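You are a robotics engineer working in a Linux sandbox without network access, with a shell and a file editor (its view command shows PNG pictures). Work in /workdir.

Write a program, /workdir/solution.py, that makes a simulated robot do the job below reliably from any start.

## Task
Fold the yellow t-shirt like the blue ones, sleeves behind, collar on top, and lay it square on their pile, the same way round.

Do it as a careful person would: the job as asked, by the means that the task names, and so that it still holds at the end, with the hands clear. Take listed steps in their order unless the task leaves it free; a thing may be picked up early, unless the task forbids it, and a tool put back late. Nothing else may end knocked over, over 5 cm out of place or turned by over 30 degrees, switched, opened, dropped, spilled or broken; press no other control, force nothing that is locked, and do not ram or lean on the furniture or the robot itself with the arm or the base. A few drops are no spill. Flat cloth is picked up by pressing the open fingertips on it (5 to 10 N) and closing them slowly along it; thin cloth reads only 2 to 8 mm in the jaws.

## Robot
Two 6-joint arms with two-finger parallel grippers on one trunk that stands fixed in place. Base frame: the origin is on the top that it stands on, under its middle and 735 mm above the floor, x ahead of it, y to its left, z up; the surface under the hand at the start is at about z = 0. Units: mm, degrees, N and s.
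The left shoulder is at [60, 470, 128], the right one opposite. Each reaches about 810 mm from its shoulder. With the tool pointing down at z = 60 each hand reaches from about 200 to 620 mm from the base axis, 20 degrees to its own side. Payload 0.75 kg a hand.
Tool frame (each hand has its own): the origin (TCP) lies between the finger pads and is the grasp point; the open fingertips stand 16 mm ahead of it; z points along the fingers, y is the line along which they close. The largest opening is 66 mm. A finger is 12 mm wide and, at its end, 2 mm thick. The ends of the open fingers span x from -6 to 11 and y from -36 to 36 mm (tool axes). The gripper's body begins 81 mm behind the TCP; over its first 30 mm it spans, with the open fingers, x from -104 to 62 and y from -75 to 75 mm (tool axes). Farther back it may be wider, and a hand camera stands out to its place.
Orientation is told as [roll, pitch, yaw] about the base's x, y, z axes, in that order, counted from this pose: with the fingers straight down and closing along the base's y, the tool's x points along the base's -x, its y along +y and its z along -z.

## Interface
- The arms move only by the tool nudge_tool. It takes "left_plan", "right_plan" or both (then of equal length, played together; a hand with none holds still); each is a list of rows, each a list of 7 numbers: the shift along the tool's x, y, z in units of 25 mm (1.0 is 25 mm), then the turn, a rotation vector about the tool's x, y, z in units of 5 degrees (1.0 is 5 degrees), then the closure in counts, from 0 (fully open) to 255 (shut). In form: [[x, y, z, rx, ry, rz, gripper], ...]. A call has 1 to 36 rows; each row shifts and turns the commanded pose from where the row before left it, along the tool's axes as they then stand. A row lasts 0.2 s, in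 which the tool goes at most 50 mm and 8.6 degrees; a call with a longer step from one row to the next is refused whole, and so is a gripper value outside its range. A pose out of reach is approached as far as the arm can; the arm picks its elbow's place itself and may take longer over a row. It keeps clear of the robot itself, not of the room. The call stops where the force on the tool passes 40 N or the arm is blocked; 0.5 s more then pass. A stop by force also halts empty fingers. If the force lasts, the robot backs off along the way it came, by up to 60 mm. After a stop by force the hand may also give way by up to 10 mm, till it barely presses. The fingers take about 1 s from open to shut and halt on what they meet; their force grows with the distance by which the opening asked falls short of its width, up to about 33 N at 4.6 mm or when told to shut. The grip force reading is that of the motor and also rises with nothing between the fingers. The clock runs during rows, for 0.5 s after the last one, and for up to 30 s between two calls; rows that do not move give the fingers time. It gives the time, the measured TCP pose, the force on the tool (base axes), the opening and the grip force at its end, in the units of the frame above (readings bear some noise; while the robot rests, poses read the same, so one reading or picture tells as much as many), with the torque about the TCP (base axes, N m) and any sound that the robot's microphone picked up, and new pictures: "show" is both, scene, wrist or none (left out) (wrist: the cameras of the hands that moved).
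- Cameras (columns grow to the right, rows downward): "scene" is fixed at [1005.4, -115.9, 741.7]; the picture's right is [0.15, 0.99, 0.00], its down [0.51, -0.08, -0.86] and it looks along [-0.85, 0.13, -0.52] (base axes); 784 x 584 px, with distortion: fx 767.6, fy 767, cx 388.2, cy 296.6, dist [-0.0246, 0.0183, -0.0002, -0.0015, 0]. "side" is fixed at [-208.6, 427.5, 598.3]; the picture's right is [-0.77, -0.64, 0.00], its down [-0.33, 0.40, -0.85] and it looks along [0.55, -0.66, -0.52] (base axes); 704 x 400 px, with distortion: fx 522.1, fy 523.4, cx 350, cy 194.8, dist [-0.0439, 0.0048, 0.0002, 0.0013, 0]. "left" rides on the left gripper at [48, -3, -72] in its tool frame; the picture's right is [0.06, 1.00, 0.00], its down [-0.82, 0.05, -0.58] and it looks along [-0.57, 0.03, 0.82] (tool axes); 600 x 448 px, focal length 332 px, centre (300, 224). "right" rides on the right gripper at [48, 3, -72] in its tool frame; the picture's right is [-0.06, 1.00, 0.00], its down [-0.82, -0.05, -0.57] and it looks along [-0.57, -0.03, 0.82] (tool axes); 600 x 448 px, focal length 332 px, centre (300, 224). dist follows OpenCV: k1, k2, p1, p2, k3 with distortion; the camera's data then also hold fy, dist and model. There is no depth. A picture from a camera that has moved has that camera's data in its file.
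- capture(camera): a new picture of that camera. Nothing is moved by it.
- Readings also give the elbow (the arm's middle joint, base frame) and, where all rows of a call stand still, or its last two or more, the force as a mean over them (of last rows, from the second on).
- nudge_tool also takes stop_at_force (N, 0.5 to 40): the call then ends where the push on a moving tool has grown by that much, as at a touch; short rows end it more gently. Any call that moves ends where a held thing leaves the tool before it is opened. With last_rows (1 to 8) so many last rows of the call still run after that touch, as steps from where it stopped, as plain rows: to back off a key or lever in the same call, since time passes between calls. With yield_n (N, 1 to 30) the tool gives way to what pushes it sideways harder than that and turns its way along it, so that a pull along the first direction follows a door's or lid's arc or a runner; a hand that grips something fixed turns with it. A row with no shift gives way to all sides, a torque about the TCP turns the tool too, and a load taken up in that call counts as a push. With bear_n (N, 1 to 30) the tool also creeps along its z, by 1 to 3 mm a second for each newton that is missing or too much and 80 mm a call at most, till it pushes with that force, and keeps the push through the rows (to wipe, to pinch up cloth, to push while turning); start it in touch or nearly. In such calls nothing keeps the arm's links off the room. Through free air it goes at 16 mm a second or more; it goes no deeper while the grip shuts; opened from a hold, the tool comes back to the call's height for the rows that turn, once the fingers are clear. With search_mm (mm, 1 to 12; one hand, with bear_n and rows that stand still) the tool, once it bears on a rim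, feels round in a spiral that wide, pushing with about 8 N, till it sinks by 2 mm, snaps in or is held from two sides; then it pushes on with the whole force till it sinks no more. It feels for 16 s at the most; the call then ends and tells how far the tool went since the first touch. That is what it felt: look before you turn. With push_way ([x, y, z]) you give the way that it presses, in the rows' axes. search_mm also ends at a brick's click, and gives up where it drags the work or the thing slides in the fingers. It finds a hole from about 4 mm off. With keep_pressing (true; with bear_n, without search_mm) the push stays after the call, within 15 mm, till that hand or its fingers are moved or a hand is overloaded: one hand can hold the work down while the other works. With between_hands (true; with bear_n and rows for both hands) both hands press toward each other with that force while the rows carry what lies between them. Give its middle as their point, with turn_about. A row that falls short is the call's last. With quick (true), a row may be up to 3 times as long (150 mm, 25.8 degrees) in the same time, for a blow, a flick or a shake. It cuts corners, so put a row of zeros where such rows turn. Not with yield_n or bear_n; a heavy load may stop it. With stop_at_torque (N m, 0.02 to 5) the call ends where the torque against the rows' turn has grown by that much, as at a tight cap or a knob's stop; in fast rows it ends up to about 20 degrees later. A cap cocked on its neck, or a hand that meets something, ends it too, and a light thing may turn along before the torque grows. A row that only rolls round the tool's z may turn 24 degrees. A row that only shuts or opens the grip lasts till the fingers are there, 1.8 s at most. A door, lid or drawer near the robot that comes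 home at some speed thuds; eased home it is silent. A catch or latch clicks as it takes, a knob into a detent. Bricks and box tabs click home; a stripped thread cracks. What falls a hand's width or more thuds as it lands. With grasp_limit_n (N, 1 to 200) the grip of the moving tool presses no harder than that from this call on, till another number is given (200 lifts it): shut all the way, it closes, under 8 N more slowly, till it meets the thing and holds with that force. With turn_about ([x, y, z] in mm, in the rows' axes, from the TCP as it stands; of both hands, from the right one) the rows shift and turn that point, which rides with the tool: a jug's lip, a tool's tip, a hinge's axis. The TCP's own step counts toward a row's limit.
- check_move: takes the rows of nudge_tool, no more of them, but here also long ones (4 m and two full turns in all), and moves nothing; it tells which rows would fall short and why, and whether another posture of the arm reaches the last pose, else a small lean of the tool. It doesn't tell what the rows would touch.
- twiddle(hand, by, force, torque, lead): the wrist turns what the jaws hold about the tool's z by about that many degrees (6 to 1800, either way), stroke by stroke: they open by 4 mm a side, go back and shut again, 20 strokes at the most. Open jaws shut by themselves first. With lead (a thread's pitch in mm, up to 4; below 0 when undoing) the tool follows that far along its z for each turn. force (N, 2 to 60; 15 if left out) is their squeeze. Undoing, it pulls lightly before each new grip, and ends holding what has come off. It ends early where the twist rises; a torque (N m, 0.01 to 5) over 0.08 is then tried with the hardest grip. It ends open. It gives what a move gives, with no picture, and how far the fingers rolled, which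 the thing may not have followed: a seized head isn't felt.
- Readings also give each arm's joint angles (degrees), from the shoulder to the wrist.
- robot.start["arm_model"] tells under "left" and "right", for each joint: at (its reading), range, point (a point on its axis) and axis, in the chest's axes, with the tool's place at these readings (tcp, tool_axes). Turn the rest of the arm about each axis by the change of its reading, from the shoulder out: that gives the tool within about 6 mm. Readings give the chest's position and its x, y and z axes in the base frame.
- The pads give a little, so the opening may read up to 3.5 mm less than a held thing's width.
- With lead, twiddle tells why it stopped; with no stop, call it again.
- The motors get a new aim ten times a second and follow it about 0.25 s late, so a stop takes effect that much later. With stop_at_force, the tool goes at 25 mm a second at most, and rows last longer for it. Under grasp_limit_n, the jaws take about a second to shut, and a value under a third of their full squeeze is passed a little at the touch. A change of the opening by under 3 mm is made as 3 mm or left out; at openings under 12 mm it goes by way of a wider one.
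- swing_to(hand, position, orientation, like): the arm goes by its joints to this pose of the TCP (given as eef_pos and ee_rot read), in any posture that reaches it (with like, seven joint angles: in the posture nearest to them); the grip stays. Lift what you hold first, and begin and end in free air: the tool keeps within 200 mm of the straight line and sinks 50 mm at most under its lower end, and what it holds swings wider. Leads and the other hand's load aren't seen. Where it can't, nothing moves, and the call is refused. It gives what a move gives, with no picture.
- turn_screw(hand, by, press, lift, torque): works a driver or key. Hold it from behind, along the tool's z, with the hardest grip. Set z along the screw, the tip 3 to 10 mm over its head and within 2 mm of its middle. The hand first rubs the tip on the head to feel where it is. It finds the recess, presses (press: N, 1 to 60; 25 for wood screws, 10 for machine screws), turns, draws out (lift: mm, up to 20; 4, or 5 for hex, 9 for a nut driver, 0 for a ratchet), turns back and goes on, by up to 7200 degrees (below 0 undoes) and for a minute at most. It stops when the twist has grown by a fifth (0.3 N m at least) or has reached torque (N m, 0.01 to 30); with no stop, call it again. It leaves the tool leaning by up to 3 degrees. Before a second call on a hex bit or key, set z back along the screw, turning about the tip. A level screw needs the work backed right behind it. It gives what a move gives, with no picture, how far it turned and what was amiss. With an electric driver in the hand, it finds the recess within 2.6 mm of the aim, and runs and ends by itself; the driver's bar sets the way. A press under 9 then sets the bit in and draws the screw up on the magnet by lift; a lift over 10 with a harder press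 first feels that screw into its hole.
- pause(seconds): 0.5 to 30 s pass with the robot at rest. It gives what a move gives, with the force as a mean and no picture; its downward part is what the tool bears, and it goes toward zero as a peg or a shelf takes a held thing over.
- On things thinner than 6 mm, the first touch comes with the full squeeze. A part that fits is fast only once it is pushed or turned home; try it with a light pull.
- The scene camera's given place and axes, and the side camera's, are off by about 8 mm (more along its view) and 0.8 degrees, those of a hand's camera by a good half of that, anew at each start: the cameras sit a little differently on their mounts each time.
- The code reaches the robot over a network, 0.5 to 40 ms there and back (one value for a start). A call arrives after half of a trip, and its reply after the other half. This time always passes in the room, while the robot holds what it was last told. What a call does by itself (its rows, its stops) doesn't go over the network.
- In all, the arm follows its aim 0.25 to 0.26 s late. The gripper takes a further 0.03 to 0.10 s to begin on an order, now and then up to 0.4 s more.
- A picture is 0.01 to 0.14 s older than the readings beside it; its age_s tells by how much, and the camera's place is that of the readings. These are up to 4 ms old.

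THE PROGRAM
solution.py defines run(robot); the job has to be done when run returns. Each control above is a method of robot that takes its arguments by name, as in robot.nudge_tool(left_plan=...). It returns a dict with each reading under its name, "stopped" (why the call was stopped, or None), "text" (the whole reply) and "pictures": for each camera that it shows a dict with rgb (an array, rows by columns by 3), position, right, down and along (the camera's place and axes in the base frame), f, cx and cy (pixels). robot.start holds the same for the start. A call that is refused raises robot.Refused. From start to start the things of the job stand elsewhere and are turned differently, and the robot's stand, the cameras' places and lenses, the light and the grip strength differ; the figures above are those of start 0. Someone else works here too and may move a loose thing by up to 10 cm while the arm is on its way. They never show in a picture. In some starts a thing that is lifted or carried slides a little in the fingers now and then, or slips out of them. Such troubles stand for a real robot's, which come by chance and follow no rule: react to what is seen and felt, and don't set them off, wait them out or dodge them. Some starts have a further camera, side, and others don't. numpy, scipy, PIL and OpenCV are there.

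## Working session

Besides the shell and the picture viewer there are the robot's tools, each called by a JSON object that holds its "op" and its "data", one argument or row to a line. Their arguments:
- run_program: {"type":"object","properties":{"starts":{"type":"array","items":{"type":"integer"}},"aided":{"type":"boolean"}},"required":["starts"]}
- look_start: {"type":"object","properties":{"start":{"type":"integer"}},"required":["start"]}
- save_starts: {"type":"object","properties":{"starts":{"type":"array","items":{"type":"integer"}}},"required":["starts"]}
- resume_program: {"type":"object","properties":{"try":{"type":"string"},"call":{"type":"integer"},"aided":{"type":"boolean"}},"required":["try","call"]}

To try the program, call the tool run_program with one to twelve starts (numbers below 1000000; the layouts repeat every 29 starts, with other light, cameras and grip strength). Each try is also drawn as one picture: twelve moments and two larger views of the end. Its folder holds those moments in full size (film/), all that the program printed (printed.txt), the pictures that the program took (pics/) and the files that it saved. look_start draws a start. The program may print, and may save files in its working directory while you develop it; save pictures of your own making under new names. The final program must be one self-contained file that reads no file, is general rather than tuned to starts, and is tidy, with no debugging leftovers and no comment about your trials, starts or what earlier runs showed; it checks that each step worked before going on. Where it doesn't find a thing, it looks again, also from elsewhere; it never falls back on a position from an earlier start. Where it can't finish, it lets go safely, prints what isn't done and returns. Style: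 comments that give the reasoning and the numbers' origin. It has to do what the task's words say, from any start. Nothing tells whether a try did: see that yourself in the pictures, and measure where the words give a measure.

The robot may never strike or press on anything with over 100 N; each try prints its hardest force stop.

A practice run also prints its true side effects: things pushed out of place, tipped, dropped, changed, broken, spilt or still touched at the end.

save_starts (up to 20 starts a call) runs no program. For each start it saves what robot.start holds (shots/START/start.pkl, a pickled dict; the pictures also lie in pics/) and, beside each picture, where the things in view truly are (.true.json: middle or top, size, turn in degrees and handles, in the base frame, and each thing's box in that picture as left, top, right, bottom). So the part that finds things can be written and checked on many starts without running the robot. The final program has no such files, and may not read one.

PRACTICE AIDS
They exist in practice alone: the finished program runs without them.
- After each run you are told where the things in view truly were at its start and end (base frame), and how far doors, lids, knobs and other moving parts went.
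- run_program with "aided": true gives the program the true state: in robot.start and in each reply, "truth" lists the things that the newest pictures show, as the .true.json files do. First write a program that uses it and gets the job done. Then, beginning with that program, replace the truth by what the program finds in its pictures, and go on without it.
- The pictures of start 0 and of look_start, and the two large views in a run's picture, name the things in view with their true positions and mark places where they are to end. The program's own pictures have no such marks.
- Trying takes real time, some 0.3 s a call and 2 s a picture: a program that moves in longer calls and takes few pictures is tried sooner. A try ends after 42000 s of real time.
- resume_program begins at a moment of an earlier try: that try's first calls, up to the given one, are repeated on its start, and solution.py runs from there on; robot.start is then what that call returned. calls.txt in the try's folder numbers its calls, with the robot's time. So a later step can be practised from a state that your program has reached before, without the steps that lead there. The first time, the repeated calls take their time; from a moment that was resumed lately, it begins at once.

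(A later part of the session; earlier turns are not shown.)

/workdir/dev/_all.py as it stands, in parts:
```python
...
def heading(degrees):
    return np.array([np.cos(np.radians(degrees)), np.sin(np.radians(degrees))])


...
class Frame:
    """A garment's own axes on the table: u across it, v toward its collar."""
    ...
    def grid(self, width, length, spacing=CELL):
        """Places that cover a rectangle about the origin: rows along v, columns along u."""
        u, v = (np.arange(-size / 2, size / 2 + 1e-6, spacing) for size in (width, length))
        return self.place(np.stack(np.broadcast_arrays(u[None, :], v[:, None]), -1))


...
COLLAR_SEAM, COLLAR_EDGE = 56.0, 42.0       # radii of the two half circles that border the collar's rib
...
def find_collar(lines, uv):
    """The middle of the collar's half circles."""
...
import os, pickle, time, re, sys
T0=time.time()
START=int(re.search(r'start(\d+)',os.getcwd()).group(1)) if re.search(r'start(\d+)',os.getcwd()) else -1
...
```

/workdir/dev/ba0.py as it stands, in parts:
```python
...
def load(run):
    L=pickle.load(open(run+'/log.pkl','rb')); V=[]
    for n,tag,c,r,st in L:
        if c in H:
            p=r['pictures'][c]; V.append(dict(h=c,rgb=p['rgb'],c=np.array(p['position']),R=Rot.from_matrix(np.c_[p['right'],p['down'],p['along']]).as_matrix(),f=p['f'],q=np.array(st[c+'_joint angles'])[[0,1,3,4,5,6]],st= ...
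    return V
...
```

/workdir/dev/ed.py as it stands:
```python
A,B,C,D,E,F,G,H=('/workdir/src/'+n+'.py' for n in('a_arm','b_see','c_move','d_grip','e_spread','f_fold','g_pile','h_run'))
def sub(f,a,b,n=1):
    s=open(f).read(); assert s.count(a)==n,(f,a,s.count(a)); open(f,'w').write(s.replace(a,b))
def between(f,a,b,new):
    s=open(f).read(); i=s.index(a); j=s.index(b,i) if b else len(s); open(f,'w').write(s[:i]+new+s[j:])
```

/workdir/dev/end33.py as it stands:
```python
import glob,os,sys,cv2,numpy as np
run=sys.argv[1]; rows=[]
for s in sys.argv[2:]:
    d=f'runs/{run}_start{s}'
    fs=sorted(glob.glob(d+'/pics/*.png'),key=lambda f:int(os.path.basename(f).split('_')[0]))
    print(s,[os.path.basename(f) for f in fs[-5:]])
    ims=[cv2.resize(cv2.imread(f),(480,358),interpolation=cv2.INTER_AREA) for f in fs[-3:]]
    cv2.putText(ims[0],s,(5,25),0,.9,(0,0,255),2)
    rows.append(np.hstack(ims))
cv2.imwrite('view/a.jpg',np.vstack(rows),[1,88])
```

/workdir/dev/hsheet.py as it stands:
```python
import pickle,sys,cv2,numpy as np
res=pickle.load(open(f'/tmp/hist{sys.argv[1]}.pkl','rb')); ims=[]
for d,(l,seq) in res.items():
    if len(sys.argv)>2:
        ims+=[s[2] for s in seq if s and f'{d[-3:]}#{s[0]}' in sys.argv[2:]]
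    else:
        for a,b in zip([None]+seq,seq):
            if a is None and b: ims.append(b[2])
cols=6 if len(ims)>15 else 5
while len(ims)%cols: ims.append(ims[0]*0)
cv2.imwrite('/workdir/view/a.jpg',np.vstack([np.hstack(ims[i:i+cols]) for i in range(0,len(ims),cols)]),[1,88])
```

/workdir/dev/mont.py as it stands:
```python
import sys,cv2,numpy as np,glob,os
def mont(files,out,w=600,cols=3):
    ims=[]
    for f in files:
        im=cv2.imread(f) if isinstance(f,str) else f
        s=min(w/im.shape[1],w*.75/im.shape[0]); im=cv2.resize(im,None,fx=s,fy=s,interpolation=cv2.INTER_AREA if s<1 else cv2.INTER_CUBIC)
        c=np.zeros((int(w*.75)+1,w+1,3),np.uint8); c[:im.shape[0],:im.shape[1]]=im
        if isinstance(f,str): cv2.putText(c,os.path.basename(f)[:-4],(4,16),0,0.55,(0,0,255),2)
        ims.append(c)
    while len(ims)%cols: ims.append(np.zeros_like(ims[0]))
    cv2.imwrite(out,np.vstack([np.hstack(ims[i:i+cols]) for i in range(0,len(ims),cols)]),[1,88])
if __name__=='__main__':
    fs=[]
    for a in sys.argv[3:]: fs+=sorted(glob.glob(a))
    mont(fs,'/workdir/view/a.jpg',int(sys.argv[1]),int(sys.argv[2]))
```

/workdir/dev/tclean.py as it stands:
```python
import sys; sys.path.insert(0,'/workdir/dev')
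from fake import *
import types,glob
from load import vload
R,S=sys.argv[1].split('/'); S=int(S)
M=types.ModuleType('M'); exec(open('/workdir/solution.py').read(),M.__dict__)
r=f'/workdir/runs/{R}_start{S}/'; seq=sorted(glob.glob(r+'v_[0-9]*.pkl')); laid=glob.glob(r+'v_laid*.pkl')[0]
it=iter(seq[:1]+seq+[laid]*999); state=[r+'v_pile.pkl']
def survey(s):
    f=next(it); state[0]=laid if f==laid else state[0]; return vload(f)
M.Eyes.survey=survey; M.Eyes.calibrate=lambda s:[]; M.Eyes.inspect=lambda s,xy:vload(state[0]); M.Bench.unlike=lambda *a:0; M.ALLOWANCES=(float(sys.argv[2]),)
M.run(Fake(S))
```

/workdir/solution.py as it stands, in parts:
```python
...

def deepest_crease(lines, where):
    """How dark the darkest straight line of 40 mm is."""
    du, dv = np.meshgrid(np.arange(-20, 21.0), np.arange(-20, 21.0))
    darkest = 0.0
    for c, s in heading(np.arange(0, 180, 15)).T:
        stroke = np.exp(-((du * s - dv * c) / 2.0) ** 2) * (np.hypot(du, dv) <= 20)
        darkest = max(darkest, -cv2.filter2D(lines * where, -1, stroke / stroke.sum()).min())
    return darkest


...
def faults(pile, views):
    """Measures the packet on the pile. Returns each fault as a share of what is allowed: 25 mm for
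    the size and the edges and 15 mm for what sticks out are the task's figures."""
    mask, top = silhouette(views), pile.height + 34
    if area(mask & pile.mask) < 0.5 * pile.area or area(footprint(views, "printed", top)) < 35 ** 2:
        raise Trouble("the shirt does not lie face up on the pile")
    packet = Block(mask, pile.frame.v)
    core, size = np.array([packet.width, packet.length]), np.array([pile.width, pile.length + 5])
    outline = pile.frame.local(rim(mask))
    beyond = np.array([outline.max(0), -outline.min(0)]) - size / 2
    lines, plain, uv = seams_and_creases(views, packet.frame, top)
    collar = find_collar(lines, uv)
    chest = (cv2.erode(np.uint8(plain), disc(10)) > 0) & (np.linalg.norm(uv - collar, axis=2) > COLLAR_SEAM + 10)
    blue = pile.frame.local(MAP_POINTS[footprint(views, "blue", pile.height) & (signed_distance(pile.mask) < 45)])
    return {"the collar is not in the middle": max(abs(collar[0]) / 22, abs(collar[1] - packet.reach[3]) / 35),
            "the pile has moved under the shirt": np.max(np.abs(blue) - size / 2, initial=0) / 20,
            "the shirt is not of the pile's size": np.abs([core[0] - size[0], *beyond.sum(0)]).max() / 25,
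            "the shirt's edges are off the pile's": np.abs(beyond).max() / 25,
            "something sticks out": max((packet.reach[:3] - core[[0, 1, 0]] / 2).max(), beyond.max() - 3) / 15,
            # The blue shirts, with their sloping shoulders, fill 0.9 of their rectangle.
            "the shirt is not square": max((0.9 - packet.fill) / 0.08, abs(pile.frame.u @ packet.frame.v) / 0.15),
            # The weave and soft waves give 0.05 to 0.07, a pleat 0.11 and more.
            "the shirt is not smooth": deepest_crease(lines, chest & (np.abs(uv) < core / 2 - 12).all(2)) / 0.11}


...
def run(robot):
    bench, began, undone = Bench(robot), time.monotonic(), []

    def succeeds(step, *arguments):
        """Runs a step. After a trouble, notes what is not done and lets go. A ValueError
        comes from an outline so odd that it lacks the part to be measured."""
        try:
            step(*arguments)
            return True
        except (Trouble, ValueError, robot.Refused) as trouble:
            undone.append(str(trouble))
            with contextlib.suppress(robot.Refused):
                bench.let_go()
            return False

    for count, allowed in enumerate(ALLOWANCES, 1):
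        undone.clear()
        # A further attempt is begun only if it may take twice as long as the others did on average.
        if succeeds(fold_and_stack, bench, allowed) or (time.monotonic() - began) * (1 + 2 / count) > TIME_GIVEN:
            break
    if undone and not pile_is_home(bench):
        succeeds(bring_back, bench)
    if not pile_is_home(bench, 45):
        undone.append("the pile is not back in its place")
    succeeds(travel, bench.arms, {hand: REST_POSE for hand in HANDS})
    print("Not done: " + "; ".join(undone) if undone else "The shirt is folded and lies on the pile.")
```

View /workdir/view/a.jpg

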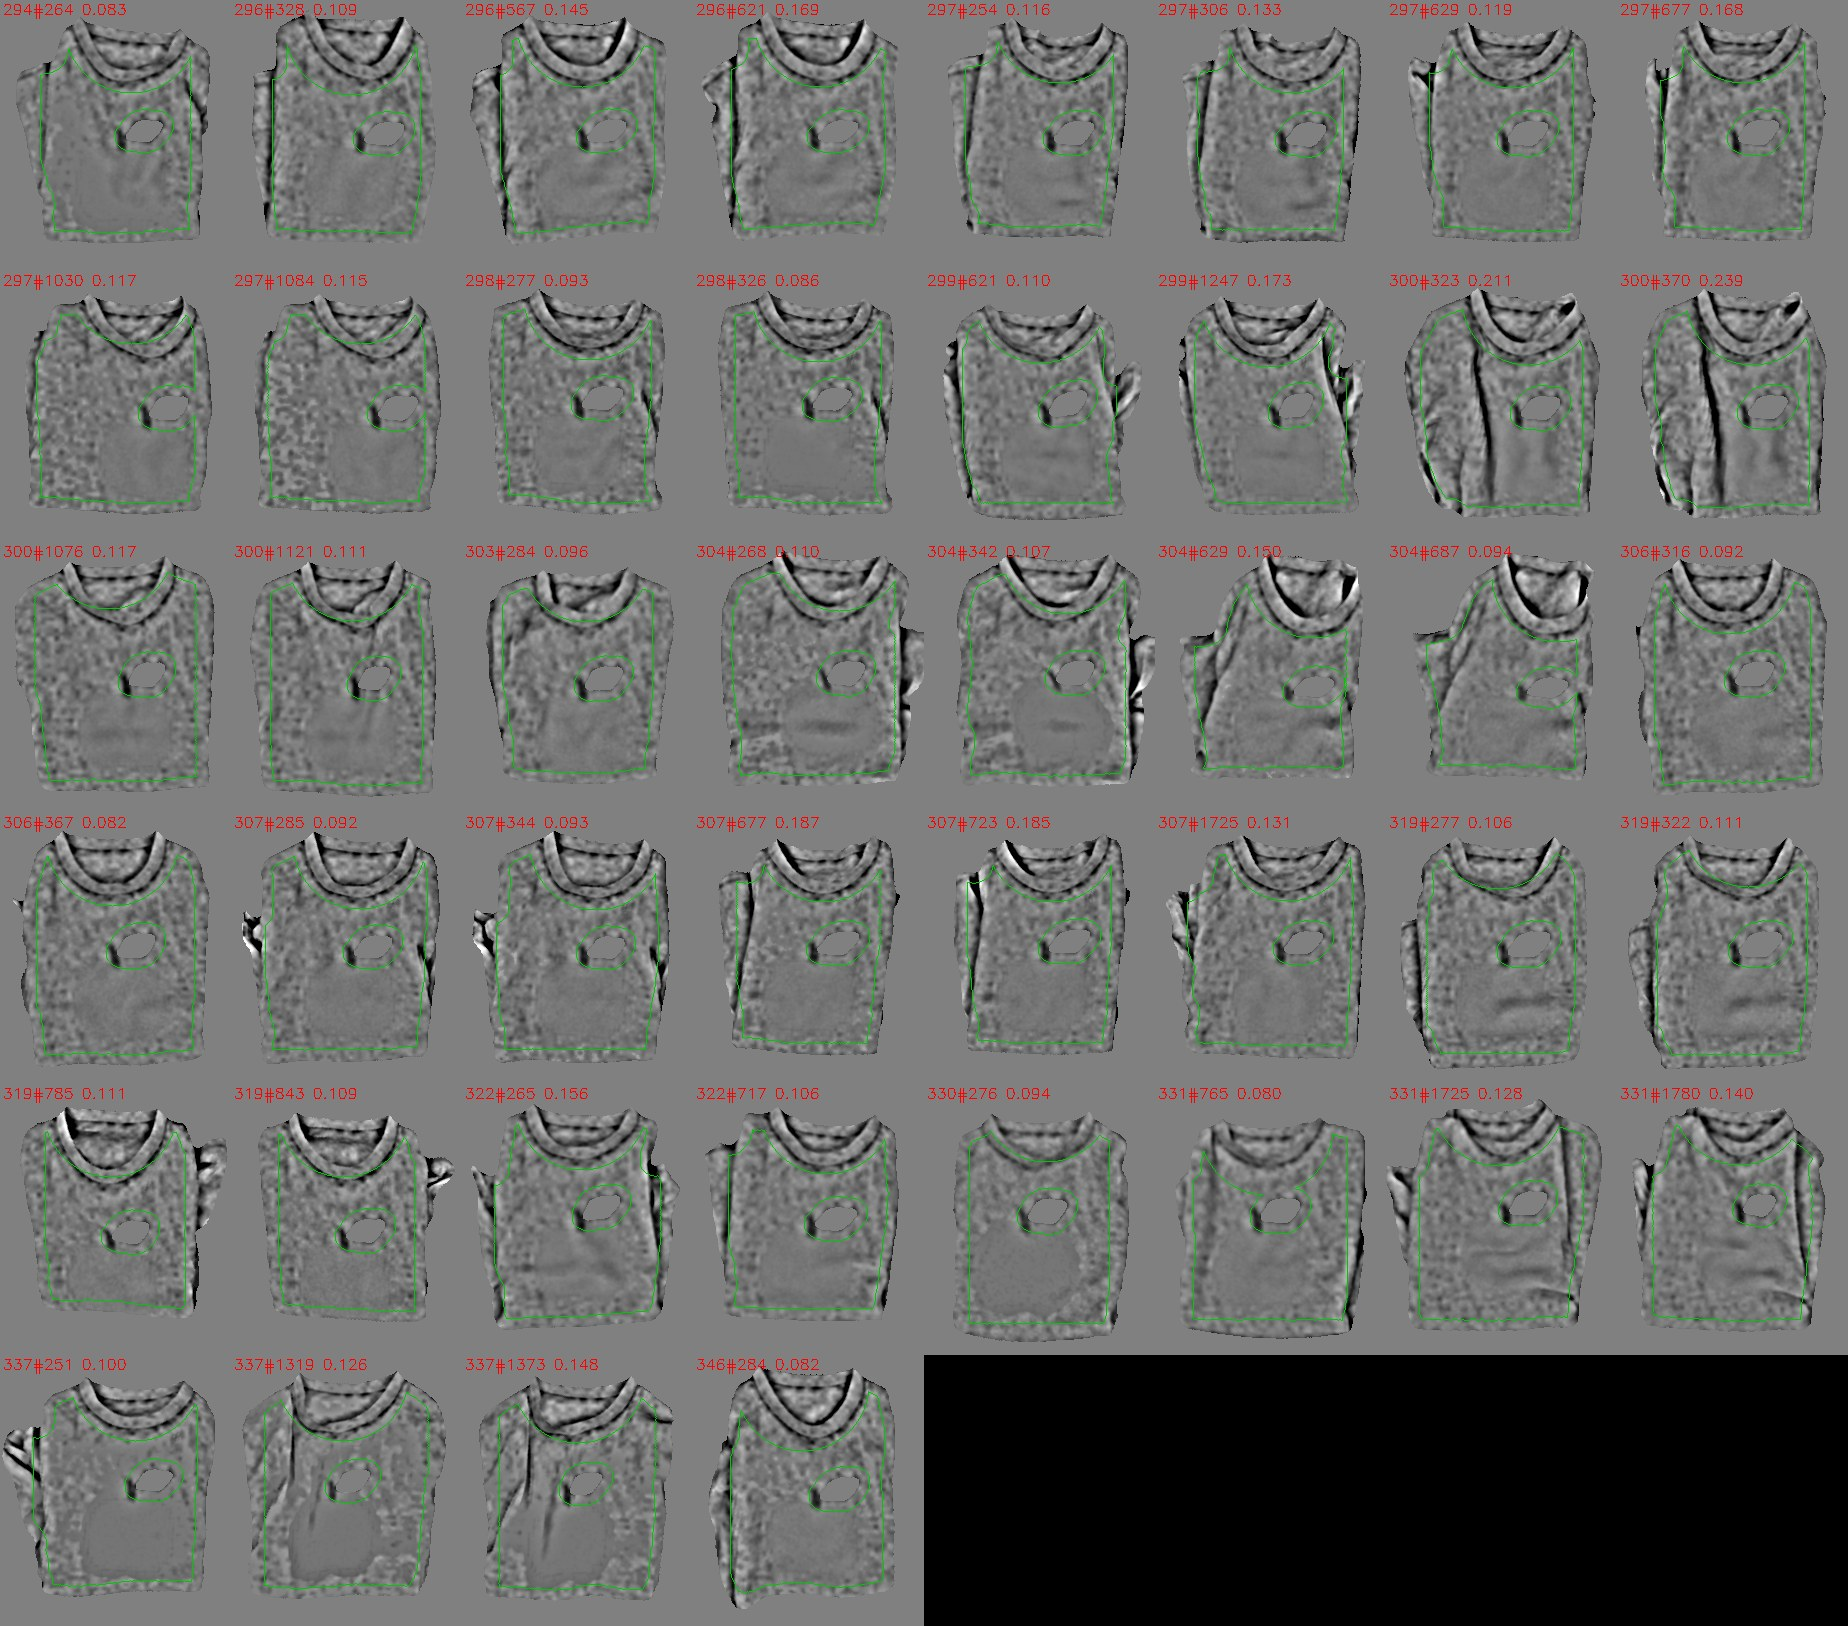

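```bash
cd /workdir/dev; cat > crt.py <<'EOF'
from load import *
E=pickle.load(open('/tmp/cr.pkl','rb'))
uv=Frame((0,0),heading(90)).grid(280,300,1.0)
def deep(lines,where,L,step):
    du,dv=np.meshgrid(np.arange(-L,L+1.),np.arange(-L,L+1.)); d=0
    for c,s in heading(np.arange(0,180,step)).T:
        k=np.exp(-((du*s-dv*c)/2.)**2)*(np.hypot(du,dv)<=L); d=max(d,-cv2.filter2D(lines*where,-1,k/k.sum()).min())
    return d
out=[]
for e in E:
    l=e['lines'].astype(np.float32); c=find_collar(l,uv); w=e['where']&(np.linalg.norm(uv-c,axis=2)>COLLAR_SEAM+16)
    out.append((deep(l,w,40,5),deep(l,e['where'],40,5),e['v'],e['name']))
out.sort(reverse=True)
for i in range(0,105,3): print('   '.join(f'{o[3]:9s} {o[0]:.3f} {o[1]:.3f} ({o[2]:.3f})' for o in out[i:i+3]))
print(np.percentile([o[0] for o in out],[5,25,50]))
EOF
time python3 crt.py
```

```text
300#370   0.230 0.230 (0.239)   300#323   0.214 0.214 (0.211)   300#337   0.209 0.209 (0.220)
322#304   0.159 0.159 (0.198)   297#644   0.157 0.157 (0.205)   299#636   0.153 0.153 (0.176)
296#621   0.152 0.152 (0.169)   322#278   0.148 0.148 (0.179)   296#639   0.147 0.147 (0.163)
299#1247  0.143 0.143 (0.173)   307#677   0.142 0.142 (0.187)   322#265   0.140 0.140 (0.156)
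297#306   0.139 0.139 (0.133)   299#1260  0.138 0.138 (0.157)   307#723   0.135 0.135 (0.185)
322#291   0.134 0.134 (0.190)   307#690   0.134 0.134 (0.172)   297#268   0.132 0.132 (0.129)
331#1780  0.131 0.131 (0.140)   304#706   0.131 0.131 (0.151)   331#1813  0.130 0.130 (0.139)
331#1738  0.128 0.128 (0.128)   331#1798  0.128 0.128 (0.132)   300#351   0.128 0.128 (0.171)
331#1751  0.127 0.127 (0.129)   331#1763  0.126 0.126 (0.129)   337#1379  0.125 0.125 (0.152)
297#286   0.125 0.125 (0.120)   331#1725  0.124 0.125 (0.128)   331#1786  0.123 0.123 (0.130)
337#1362  0.119 0.120 (0.138)   296#593   0.118 0.118 (0.124)   296#606   0.117 0.117 (0.129)
296#567   0.117 0.117 (0.145)   307#705   0.116 0.116 (0.177)   297#254   0.115 0.115 (0.116)
337#1373  0.114 0.114 (0.148)   337#1333  0.114 0.116 (0.139)   296#366   0.113 0.113 (0.126)
296#347   0.108 0.108 (0.121)   304#629   0.106 0.106 (0.150)   337#1345  0.102 0.105 (0.125)
304#658   0.097 0.097 (0.112)   304#644   0.097 0.097 (0.112)   337#278   0.095 0.095 (0.113)
304#673   0.093 0.093 (0.104)   297#677   0.092 0.092 (0.168)   337#265   0.092 0.092 (0.109)
297#629   0.091 0.091 (0.119)   307#301   0.090 0.090 (0.104)   296#579   0.090 0.090 (0.115)
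337#1319  0.090 0.091 (0.126)   337#292   0.089 0.089 (0.109)   296#328   0.087 0.087 (0.109)
337#251   0.084 0.084 (0.100)   322#717   0.083 0.083 (0.106)   304#687   0.081 0.081 (0.094)
319#322   0.078 0.079 (0.111)   299#652   0.077 0.078 (0.126)   300#1076  0.076 0.082 (0.117)
297#658   0.075 0.075 (0.148)   307#1725  0.075 0.075 (0.131)   299#621   0.072 0.072 (0.110)
297#1048  0.067 0.077 (0.122)   297#1071  0.067 0.074 (0.119)   346#284   0.067 0.067 (0.082)
319#277   0.067 0.068 (0.106)   297#1030  0.067 0.074 (0.117)   322#731   0.067 0.067 (0.086)
331#765   0.066 0.069 (0.080)   297#1084  0.066 0.071 (0.115)   304#268   0.065 0.068 (0.110)
297#1060  0.065 0.071 (0.111)   298#277   0.065 0.065 (0.093)   297#1090  0.065 0.074 (0.118)
300#779   0.065 0.065 (0.073)   298#296   0.065 0.066 (0.096)   304#296   0.064 0.067 (0.113)
307#362   0.064 0.068 (0.109)   304#309   0.063 0.067 (0.111)   331#1391  0.062 0.062 (0.067)
294#264   0.062 0.062 (0.083)   298#308   0.061 0.062 (0.086)   298#320   0.061 0.063 (0.090)
304#342   0.061 0.069 (0.107)   328#378   0.060 0.060 (0.078)   298#326   0.060 0.061 (0.086)
307#314   0.060 0.062 (0.093)   346#546   0.059 0.059 (0.075)   306#316   0.059 0.065 (0.092)
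307#285   0.059 0.061 (0.092)   307#329   0.059 0.061 (0.091)   303#310   0.058 0.060 (0.088)
303#284   0.058 0.072 (0.096)   328#1112  0.058 0.058 (0.072)   328#341   0.058 0.058 (0.075)
303#303   0.058 0.060 (0.088)   328#1098  0.058 0.058 (0.073)   300#762   0.058 0.058 (0.062)
328#1124  0.058 0.058 (0.070)   306#335   0.057 0.062 (0.090)   346#269   0.057 0.057 (0.065)
307#344   0.057 0.060 (0.093)   300#733   0.057 0.057 (0.065)   328#360   0.057 0.057 (0.077)
[0. 0. 0.]
real	1m9.792s
user	1m3.702s
sys	0m6.141s
```

```bash
cd /workdir; python3 - <<'EOF'
import sys
sys.path.insert(0,'/workdir/dev')
from ed import *
between(H,"def deepest_crease","        darkest = max(darkest",'''def deepest_crease(lines, where):
    """How dark the darkest straight line of 80 mm is. A pleat is that long; a soft wave or a bit of seam is not."""
    du, dv = np.meshgrid(np.arange(-40, 41.0), np.arange(-40, 41.0))
    darkest = 0.0
    for c, s in heading(np.arange(0, 180, 5)).T:
        stroke = np.exp(-((du * s - dv * c) / 2.0) ** 2) * (np.hypot(du, dv) <= 40)
''')
sub(H,"> COLLAR_SEAM + 10)","> COLLAR_SEAM + 16)")
sub(H,"give 0.05 to 0.07, a pleat 0.11 and more.","give up to 0.07, a pleat 0.09 and more.")
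sub(H,"/ 0.11}","/ 0.09}")
sub(H,"time.monotonic()","time.time()",2)
EOF
cat src/[a-y]_*.py > solution.py; cp -r src src_v11; cp solution.py solution_v11.py; diff solution_v10.py solution.py | grep '^>' ; awk 'length>120' solution.py | wc -l
cat >> solution.py <<'EOF'


class OutOfTime(BaseException):
    """The real time that was set aside is used up."""


class Timed:
    """The robot, for six hours of real time."""

    def __init__(self, robot):
        self.robot, self.end = robot, time.time() + 21600

    def __getattr__(self, name):
        if name == "nudge_tool" and time.time() > self.end:
            raise OutOfTime
        return getattr(self.robot, name)


def run(robot, job=run):
    try:
        job(Timed(robot))
    except OutOfTime:
        print("Not done: the time ran out")
EOF
python3 dev/tclean.py 022/26 .85; python3 dev/tclean.py 022/26 2; ls -d runs/*_start3[5-7]? 2>/dev/null
```

```text
>         afresh, hangs = divmod(repeats, 4)
>         flat = frame if miss < 14 and hangs < 3 else None
>             # A sleeve that lies far in has taken its shoulder under the chest, which leaves a pleat. Each hanging
>             # lowers the demand on the outline, but only opening the shirt afresh lowers that on the sleeves.
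>             if miss < 9.5 + 1.5 * hangs and shortest > SPAN / 2 - 48 - 6 * afresh:
>     """How dark the darkest straight line of 80 mm is. A pleat is that long; a soft wave or a bit of seam is not."""
>     du, dv = np.meshgrid(np.arange(-40, 41.0), np.arange(-40, 41.0))
>     for c, s in heading(np.arange(0, 180, 5)).T:
>         stroke = np.exp(-((du * s - dv * c) / 2.0) ** 2) * (np.hypot(du, dv) <= 40)
>     chest = (cv2.erode(np.uint8(plain), disc(10)) > 0) & (np.linalg.norm(uv - collar, axis=2) > COLLAR_SEAM + 16)
>             # The weave and soft waves give up to 0.07, a pleat 0.09 and more.
>             "the shirt is not smooth": deepest_crease(lines, chest & (np.abs(uv) < core / 2 - 12).all(2)) / 0.09}
>     bench, began, undone = Bench(robot), time.time(), []
>         if succeeds(fold_and_stack, bench, allowed) or (time.time() - began) * (1 + 2 / count) > TIME_GIVEN:
0
Not done: something sticks out
The shirt is folded and lies on the pile.
```

{"op": "run_program", "data": {
  "starts": [355,360,365,366,367,369,371,373,374,376],
  "aided": false
}}

```text
start 355: the program ran to its end; ended at 2244 s after 1168 calls; force stops 0; side effects: none; picture: runs/040_start355/film.png
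truly, at the start (base frame, mm): yellow t-shirt middle [220.0, 141.0, 31.0], its own corners (two of the hem, then the upper outer ends) [[188.0, 130.0, 8.0], [213.0, 123.0, 1.0], [275.0, 52.0, 1.0], [196.0, 241.0, 2.0]], the middle of its top edge [264.0, 156.0, 2.0], 22% lying open; folded blue t-shirt middle [162.0, -197.0, 31.0], turned -69.0 degrees; folded blue t-shirt middle [165.0, -198.0, 10.0], turned -70.0 degrees
truly, at the end (base frame, mm): yellow t-shirt middle [132.0, -204.0, 56.0], its own corners (two of the hem, then the upper outer ends) [[184.0, -112.0, 43.0], [193.0, -235.0, 52.0], [191.0, -174.0, 64.0], [183.0, -208.0, 51.0]], the middle of its top edge [255.0, -163.0, 43.0], 31% lying open; folded blue t-shirt middle [152.0, -193.0, 31.0], turned -69.0 degrees; folded blue t-shirt middle [151.0, -191.0, 10.0], turned -69.0 degrees
The shirt is folded and lies on the pile.

start 360: the program ran to its end; ended at 568 s after 294 calls; force stops 0; side effects: none; picture: runs/040_start360/film.png
truly, at the start (base frame, mm): yellow t-shirt middle [243.0, 78.0, 31.0], its own corners (two of the hem, then the upper outer ends) [[268.0, 100.0, 8.0], [242.0, 97.0, 1.0], [156.0, 136.0, 1.0], [305.0, -5.0, 2.0]], the middle of its top edge [208.0, 46.0, 2.0], 21% lying open; folded blue t-shirt middle [295.0, 347.0, 31.0], turned 69.0 degrees; folded blue t-shirt middle [293.0, 350.0, 10.0], turned 68.0 degrees
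truly, at the end (base frame, mm): yellow t-shirt middle [309.0, 334.0, 56.0], its own corners (two of the hem, then the upper outer ends) [[209.0, 330.0, 51.0], [259.0, 413.0, 45.0], [254.0, 304.0, 68.0], [283.0, 397.0, 65.0]], the middle of its top edge [203.0, 379.0, 43.0], 27% lying open; folded blue t-shirt middle [290.0, 348.0, 31.0], turned 68.0 degrees; folded blue t-shirt middle [289.0, 351.0, 10.0], turned 67.0 degrees
The shirt is folded and lies on the pile.

start 365: the program ran to its end; ended at 1773 s after 949 calls; force stops 1, the hardest at 40 N; side effects: none; picture: runs/040_start365/film.png
truly, at the start (base frame, mm): yellow t-shirt middle [107.0, 153.0, 31.0], its own corners (two of the hem, then the upper outer ends) [[83.0, 130.0, 8.0], [109.0, 134.0, 1.0], [196.0, 98.0, 1.0], [42.0, 233.0, 2.0]], the middle of its top edge [141.0, 186.0, 2.0], 21% lying open; folded blue t-shirt middle [93.0, -240.0, 31.0], turned -100.0 degrees; folded blue t-shirt middle [95.0, -242.0, 10.0], turned -101.0 degrees
truly, at the end (base frame, mm): yellow t-shirt middle [69.0, -226.0, 56.0], its own corners (two of the hem, then the upper outer ends) [[147.0, -176.0, 47.0], [155.0, -309.0, 58.0], [111.0, -204.0, 80.0], [108.0, -236.0, 65.0]], the middle of its top edge [172.0, -250.0, 43.0], 28% lying open; folded blue t-shirt middle [102.0, -230.0, 31.0], turned -97.0 degrees; folded blue t-shirt middle [103.0, -223.0, 10.0], turned -95.0 degrees
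The shirt is folded and lies on the pile.

start 366: the program ran to its end; ended at 1500 s after 751 calls; force stops 0; side effects: none; picture: runs/040_start366/film.png
truly, at the start (base frame, mm): yellow t-shirt middle [299.0, -197.0, 31.0], its own corners (two of the hem, then the upper outer ends) [[332.0, -189.0, 8.0], [307.0, -179.0, 1.0], [251.0, -104.0, 1.0], [314.0, -299.0, 2.0]], the middle of its top edge [254.0, -208.0, 2.0], 22% lying open; folded blue t-shirt middle [202.0, 221.0, 31.0], turned 81.0 degrees; folded blue t-shirt middle [200.0, 223.0, 10.0], turned 80.0 degrees
truly, at the end (base frame, mm): yellow t-shirt middle [233.0, 198.0, 57.0], its own corners (two of the hem, then the upper outer ends) [[139.0, 140.0, 44.0], [158.0, 265.0, 43.0], [190.0, 255.0, 63.0], [204.0, 170.0, 57.0]], the middle of its top edge [122.0, 209.0, 43.0], 26% lying open; folded blue t-shirt middle [213.0, 208.0, 31.0], turned 81.0 degrees; folded blue t-shirt middle [213.0, 205.0, 10.0], turned 81.0 degrees
The shirt is folded and lies on the pile.

start 367: the program ran to its end; ended at 638 s after 322 calls; force stops 0; side effects: none; picture: runs/040_start367/film.png
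truly, at the start (base frame, mm): yellow t-shirt middle [313.0, 55.0, 31.0], its own corners (two of the hem, then the upper outer ends) [[343.0, 70.0, 8.0], [317.0, 74.0, 1.0], [245.0, 134.0, 1.0], [352.0, -41.0, 2.0]], the middle of its top edge [272.0, 33.0, 2.0], 22% lying open; folded blue t-shirt middle [380.0, 393.0, 31.0], turned 91.0 degrees; folded blue t-shirt middle [377.0, 396.0, 10.0], turned 90.0 degrees
truly, at the end (base frame, mm): yellow t-shirt middle [378.0, 391.0, 55.0], its own corners (two of the hem, then the upper outer ends) [[283.0, 337.0, 48.0], [293.0, 441.0, 46.0], [343.0, 362.0, 69.0], [355.0, 436.0, 57.0]], the middle of its top edge [263.0, 384.0, 43.0], 28% lying open; folded blue t-shirt middle [361.0, 393.0, 31.0], turned 88.0 degrees; folded blue t-shirt middle [362.0, 395.0, 10.0], turned 87.0 degrees
The shirt is folded and lies on the pile.

start 369: the program ran to its end; ended at 1327 s after 692 calls; force stops 1, the hardest at 40 N; side effects: none; picture: runs/040_start369/film.png
truly, at the start (base frame, mm): yellow t-shirt middle [146.0, 36.0, 31.0], its own corners (two of the hem, then the upper outer ends) [[115.0, 21.0, 8.0], [142.0, 17.0, 1.0], [213.0, -44.0, 1.0], [109.0, 132.0, 2.0]], the middle of its top edge [188.0, 57.0, 2.0], 21% lying open; folded blue t-shirt middle [271.0, -274.0, 31.0], turned -79.0 degrees; folded blue t-shirt middle [274.0, -276.0, 10.0], turned -80.0 degrees
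truly, at the end (base frame, mm): yellow t-shirt middle [251.0, -266.0, 57.0], its own corners (two of the hem, then the upper outer ends) [[337.0, -195.0, 46.0], [333.0, -307.0, 46.0], [276.0, -273.0, 65.0], [279.0, -264.0, 46.0]], the middle of its top edge [372.0, -263.0, 49.0], 27% lying open; folded blue t-shirt middle [271.0, -256.0, 31.0], turned -77.0 degrees; folded blue t-shirt middle [273.0, -256.0, 10.0], turned -76.0 degrees
The shirt is folded and lies on the pile.

start 371: the program ran to its end; ended at 3372 s after 1721 calls; force stops 0; side effects: none; picture: runs/040_start371/film.png
truly, at the start (base frame, mm): yellow t-shirt middle [327.0, 76.0, 31.0], its own corners (two of the hem, then the upper outer ends) [[357.0, 92.0, 8.0], [331.0, 95.0, 1.0], [258.0, 154.0, 1.0], [367.0, -19.0, 2.0]], the middle of its top edge [286.0, 53.0, 2.0], 22% lying open; folded blue t-shirt middle [321.0, 367.0, 31.0], turned 122.0 degrees; folded blue t-shirt middle [318.0, 367.0, 10.0], turned 121.0 degrees
truly, at the end (base frame, mm): yellow t-shirt middle [353.0, 380.0, 56.0], its own corners (two of the hem, then the upper outer ends) [[321.0, 300.0, 54.0], [265.0, 424.0, 46.0], [305.0, 327.0, 60.0], [299.0, 347.0, 42.0]], the middle of its top edge [236.0, 333.0, 43.0], 30% lying open; folded blue t-shirt middle [338.0, 365.0, 31.0], turned 126.0 degrees; folded blue t-shirt middle [338.0, 360.0, 10.0], turned 124.0 degrees
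The shirt is folded and lies on the pile.

start 373: the program ran to its end; ended at 558 s after 291 calls; force stops 0; side effects: none; picture: runs/040_start373/film.png
truly, at the start (base frame, mm): yellow t-shirt middle [296.0, -116.0, 31.0], its own corners (two of the hem, then the upper outer ends) [[330.0, -110.0, 8.0], [306.0, -99.0, 1.0], [254.0, -21.0, 1.0], [306.0, -219.0, 2.0]], the middle of its top edge [250.0, -125.0, 2.0], 22% lying open; folded blue t-shirt middle [278.0, 303.0, 31.0], turned 86.0 degrees; folded blue t-shirt middle [276.0, 305.0, 10.0], turned 85.0 degrees
truly, at the end (base frame, mm): yellow t-shirt middle [296.0, 285.0, 56.0], its own corners (two of the hem, then the upper outer ends) [[224.0, 225.0, 43.0], [239.0, 339.0, 51.0], [277.0, 257.0, 61.0], [238.0, 290.0, 48.0]], the middle of its top edge [162.0, 286.0, 44.0], 30% lying open; folded blue t-shirt middle [269.0, 293.0, 31.0], turned 89.0 degrees; folded blue t-shirt middle [266.0, 291.0, 10.0], turned 88.0 degrees
The shirt is folded and lies on the pile.

start 374: the program ran to its end; ended at 4904 s after 2573 calls; force stops 0; side effects: none; picture: runs/040_start374/film.png
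truly, at the start (base frame, mm): yellow t-shirt middle [127.0, 161.0, 31.0], its own corners (two of the hem, then the upper outer ends) [[94.0, 150.0, 8.0], [120.0, 143.0, 1.0], [181.0, 72.0, 1.0], [104.0, 261.0, 2.0]], the middle of its top edge [171.0, 176.0, 2.0], 21% lying open; folded blue t-shirt middle [179.0, -118.0, 31.0], turned -89.0 degrees
truly, at the end (base frame, mm): yellow t-shirt middle [146.0, -124.0, 53.0], its own corners (two of the hem, then the upper outer ends) [[199.0, -14.0, 13.0], [211.0, -193.0, 48.0], [186.0, -98.0, 59.0], [200.0, -116.0, 43.0]], the middle of its top edge [281.0, -125.0, 43.0], 33% lying open; folded blue t-shirt middle [166.0, -123.0, 31.0], turned -85.0 degrees
Not done: something sticks out

start 376: the program ran to its end; ended at 1143 s after 607 calls; force stops 0; side effects: none; picture: runs/040_start376/film.png
truly, at the start (base frame, mm): yellow t-shirt middle [176.0, 138.0, 31.0], its own corners (two of the hem, then the upper outer ends) [[142.0, 139.0, 8.0], [164.0, 124.0, 1.0], [198.0, 37.0, 1.0], [188.0, 241.0, 2.0]], the middle of its top edge [223.0, 138.0, 2.0], 22% lying open; folded blue t-shirt middle [85.0, -229.0, 31.0], turned -73.0 degrees; folded blue t-shirt middle [88.0, -230.0, 10.0], turned -74.0 degrees
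truly, at the end (base frame, mm): yellow t-shirt middle [62.0, -236.0, 56.0], its own corners (two of the hem, then the upper outer ends) [[131.0, -168.0, 47.0], [152.0, -255.0, 58.0], [98.0, -180.0, 65.0], [94.0, -184.0, 59.0]], the middle of its top edge [175.0, -198.0, 43.0], 27% lying open; folded blue t-shirt middle [86.0, -229.0, 31.0], turned -73.0 degrees; folded blue t-shirt middle [85.0, -227.0, 10.0], turned -73.0 degrees
The shirt is folded and lies on the pile.
```

```bash
cd /workdir; cp solution_v11.py solution.py; diff solution.py runs/040_start355/solution.py | grep -c '^<'; diff solution.py runs/040_start355/solution.py | head -5; python3 -m py_compile solution.py && echo ok; python3 dev/end33.py 040 355 360 365 366 >/dev/null; cp view/a.jpg view/e1.jpg; python3 dev/end33.py 040 367 369 371 >/dev/null; cp view/a.jpg view/e2.jpg; python3 dev/end33.py 040 373 374 376 >/dev/null; cp view/a.jpg view/e3.jpg; for s in 365 369; do grep -v "nudge_tool$\|capture$" runs/040_start$s/calls.txt | head -5; done; cd dev; export OMP_NUM_THREADS=1 OPENBLAS_NUM_THREADS=1; timeout 300 python3 hist.py 040 > /tmp/h40.txt; python3 - <<'EOF'
import pickle,os
tags=[]
print('             collar moved size edges stick square smooth')
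for d,(l,seq) in pickle.load(open('/tmp/hist040.pkl','rb')).items():
    n=sum(1 for a,b in zip([None]+seq,seq) if a is None and b)
    print(d[-3:],'packets laid:',n); print('\n'.join('  '+x for x in l[-4:])); tags.append(l[-1].split()[0]+l[-1].split()[1])
os.system('python3 hsheet.py 040 '+' '.join(tags)+'; cp ../view/a.jpg ../view/f1.jpg')
EOF
```

```text
0
1889a1890,1912
> 
> 
> class OutOfTime(BaseException):
>     """The real time that was set aside is used up."""
ok
             collar moved size edges stick square smooth
355 packets laid: 3
  355 #1198 M 0.64 0.00 1.72 1.36 2.13 0.86 0.53
  355 #1209 M 0.20 0.00 1.79 1.54 2.36 1.71 0.63
  355 #1223   0.96 0.00 1.01 1.28 1.93 0.77 0.60
  355 #1229   0.68 0.00 1.00 1.31 1.99 0.80 0.49
360 packets laid: 1
  360 #300 M 0.09 0.00 0.72 0.20 0.42 0.02 0.42
  360 #312 M 0.23 0.00 0.76 0.25 0.33 0.01 0.40
  360 #322 M 0.18 0.00 0.48 0.15 0.33 0.00 0.39
  360 #329   0.21 0.00 0.72 0.21 0.39 0.09 0.40
365 packets laid: 3
  365 #978 M 0.45 0.89 0.60 0.39 0.40 0.18 0.53
  365 #987   0.59 0.52 0.70 0.81 0.86 0.68 0.72
  365 #997 M 0.45 0.95 0.68 0.34 0.49 0.50 0.47
  365 #1004   0.36 0.94 0.62 0.37 0.47 0.33 0.45
366 packets laid: 2
  366 #776 M 0.14 0.00 0.71 0.17 0.63 0.31 0.55
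  366 #787   0.18 0.00 0.63 0.43 0.66 0.34 0.49
  366 #798   0.09 0.00 0.63 0.51 0.71 0.40 0.57
  366 #804   0.91 0.00 0.63 0.50 0.76 0.32 0.47
367 packets laid: 1
  367 #330 M 0.23 0.00 0.39 0.20 0.49 0.11 0.43
  367 #342 M 0.23 0.00 0.47 0.24 0.54 0.18 0.41
  367 #353   0.23 0.00 0.47 0.38 0.54 0.27 0.41
  367 #360   0.32 0.00 0.43 0.38 0.53 0.26 0.41
369 packets laid: 2
  369 #373 M 0.39 0.00 0.71 0.75 1.72 0.83 0.99
  369 #713   0.21 0.00 0.64 0.73 1.02 1.00 0.44
  369 #728   0.18 0.00 0.57 0.38 0.44 0.92 0.53
  369 #742   0.23 0.00 0.66 0.38 0.44 0.77 0.80
371 packets laid: 4
  371 #1761 M 0.82 0.00 0.51 0.40 0.47 0.03 0.57
  371 #1772 M 0.77 0.00 0.43 0.33 0.39 0.08 0.59
  371 #1784 M 0.86 0.00 0.56 0.42 0.50 0.10 0.62
  371 #1790   0.77 0.00 0.48 0.37 0.42 0.11 0.57
373 packets laid: 1
  373 #290   0.35 0.00 0.46 0.40 0.47 0.07 0.57
  373 #308 M 0.37 0.00 0.48 0.23 0.40 0.00 0.53
  373 #321 M 0.63 0.00 0.68 0.43 0.51 0.03 0.53
  373 #327   0.45 0.00 0.60 0.36 0.40 0.00 0.51
374 packets laid: 8
  374 #2607   1.07 0.00 1.12 0.81 1.16 0.45 0.71
  374 #2620   1.08 0.00 1.13 0.88 1.27 0.52 0.64
  374 #2637 M 0.45 0.00 0.96 0.68 0.93 0.05 0.53
  374 #2648 M 0.73 0.00 1.35 0.98 1.43 0.38 0.49
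376 packets laid: 2
  376 #619   0.18 0.00 0.82 0.48 0.54 0.11 0.38
  376 #637 M 0.27 0.00 0.74 0.30 0.27 0.00 0.46
  376 #650   0.14 0.00 0.78 0.57 0.75 0.00 0.37
  376 #656   0.36 0.25 0.78 0.69 0.96 0.01 0.42
```

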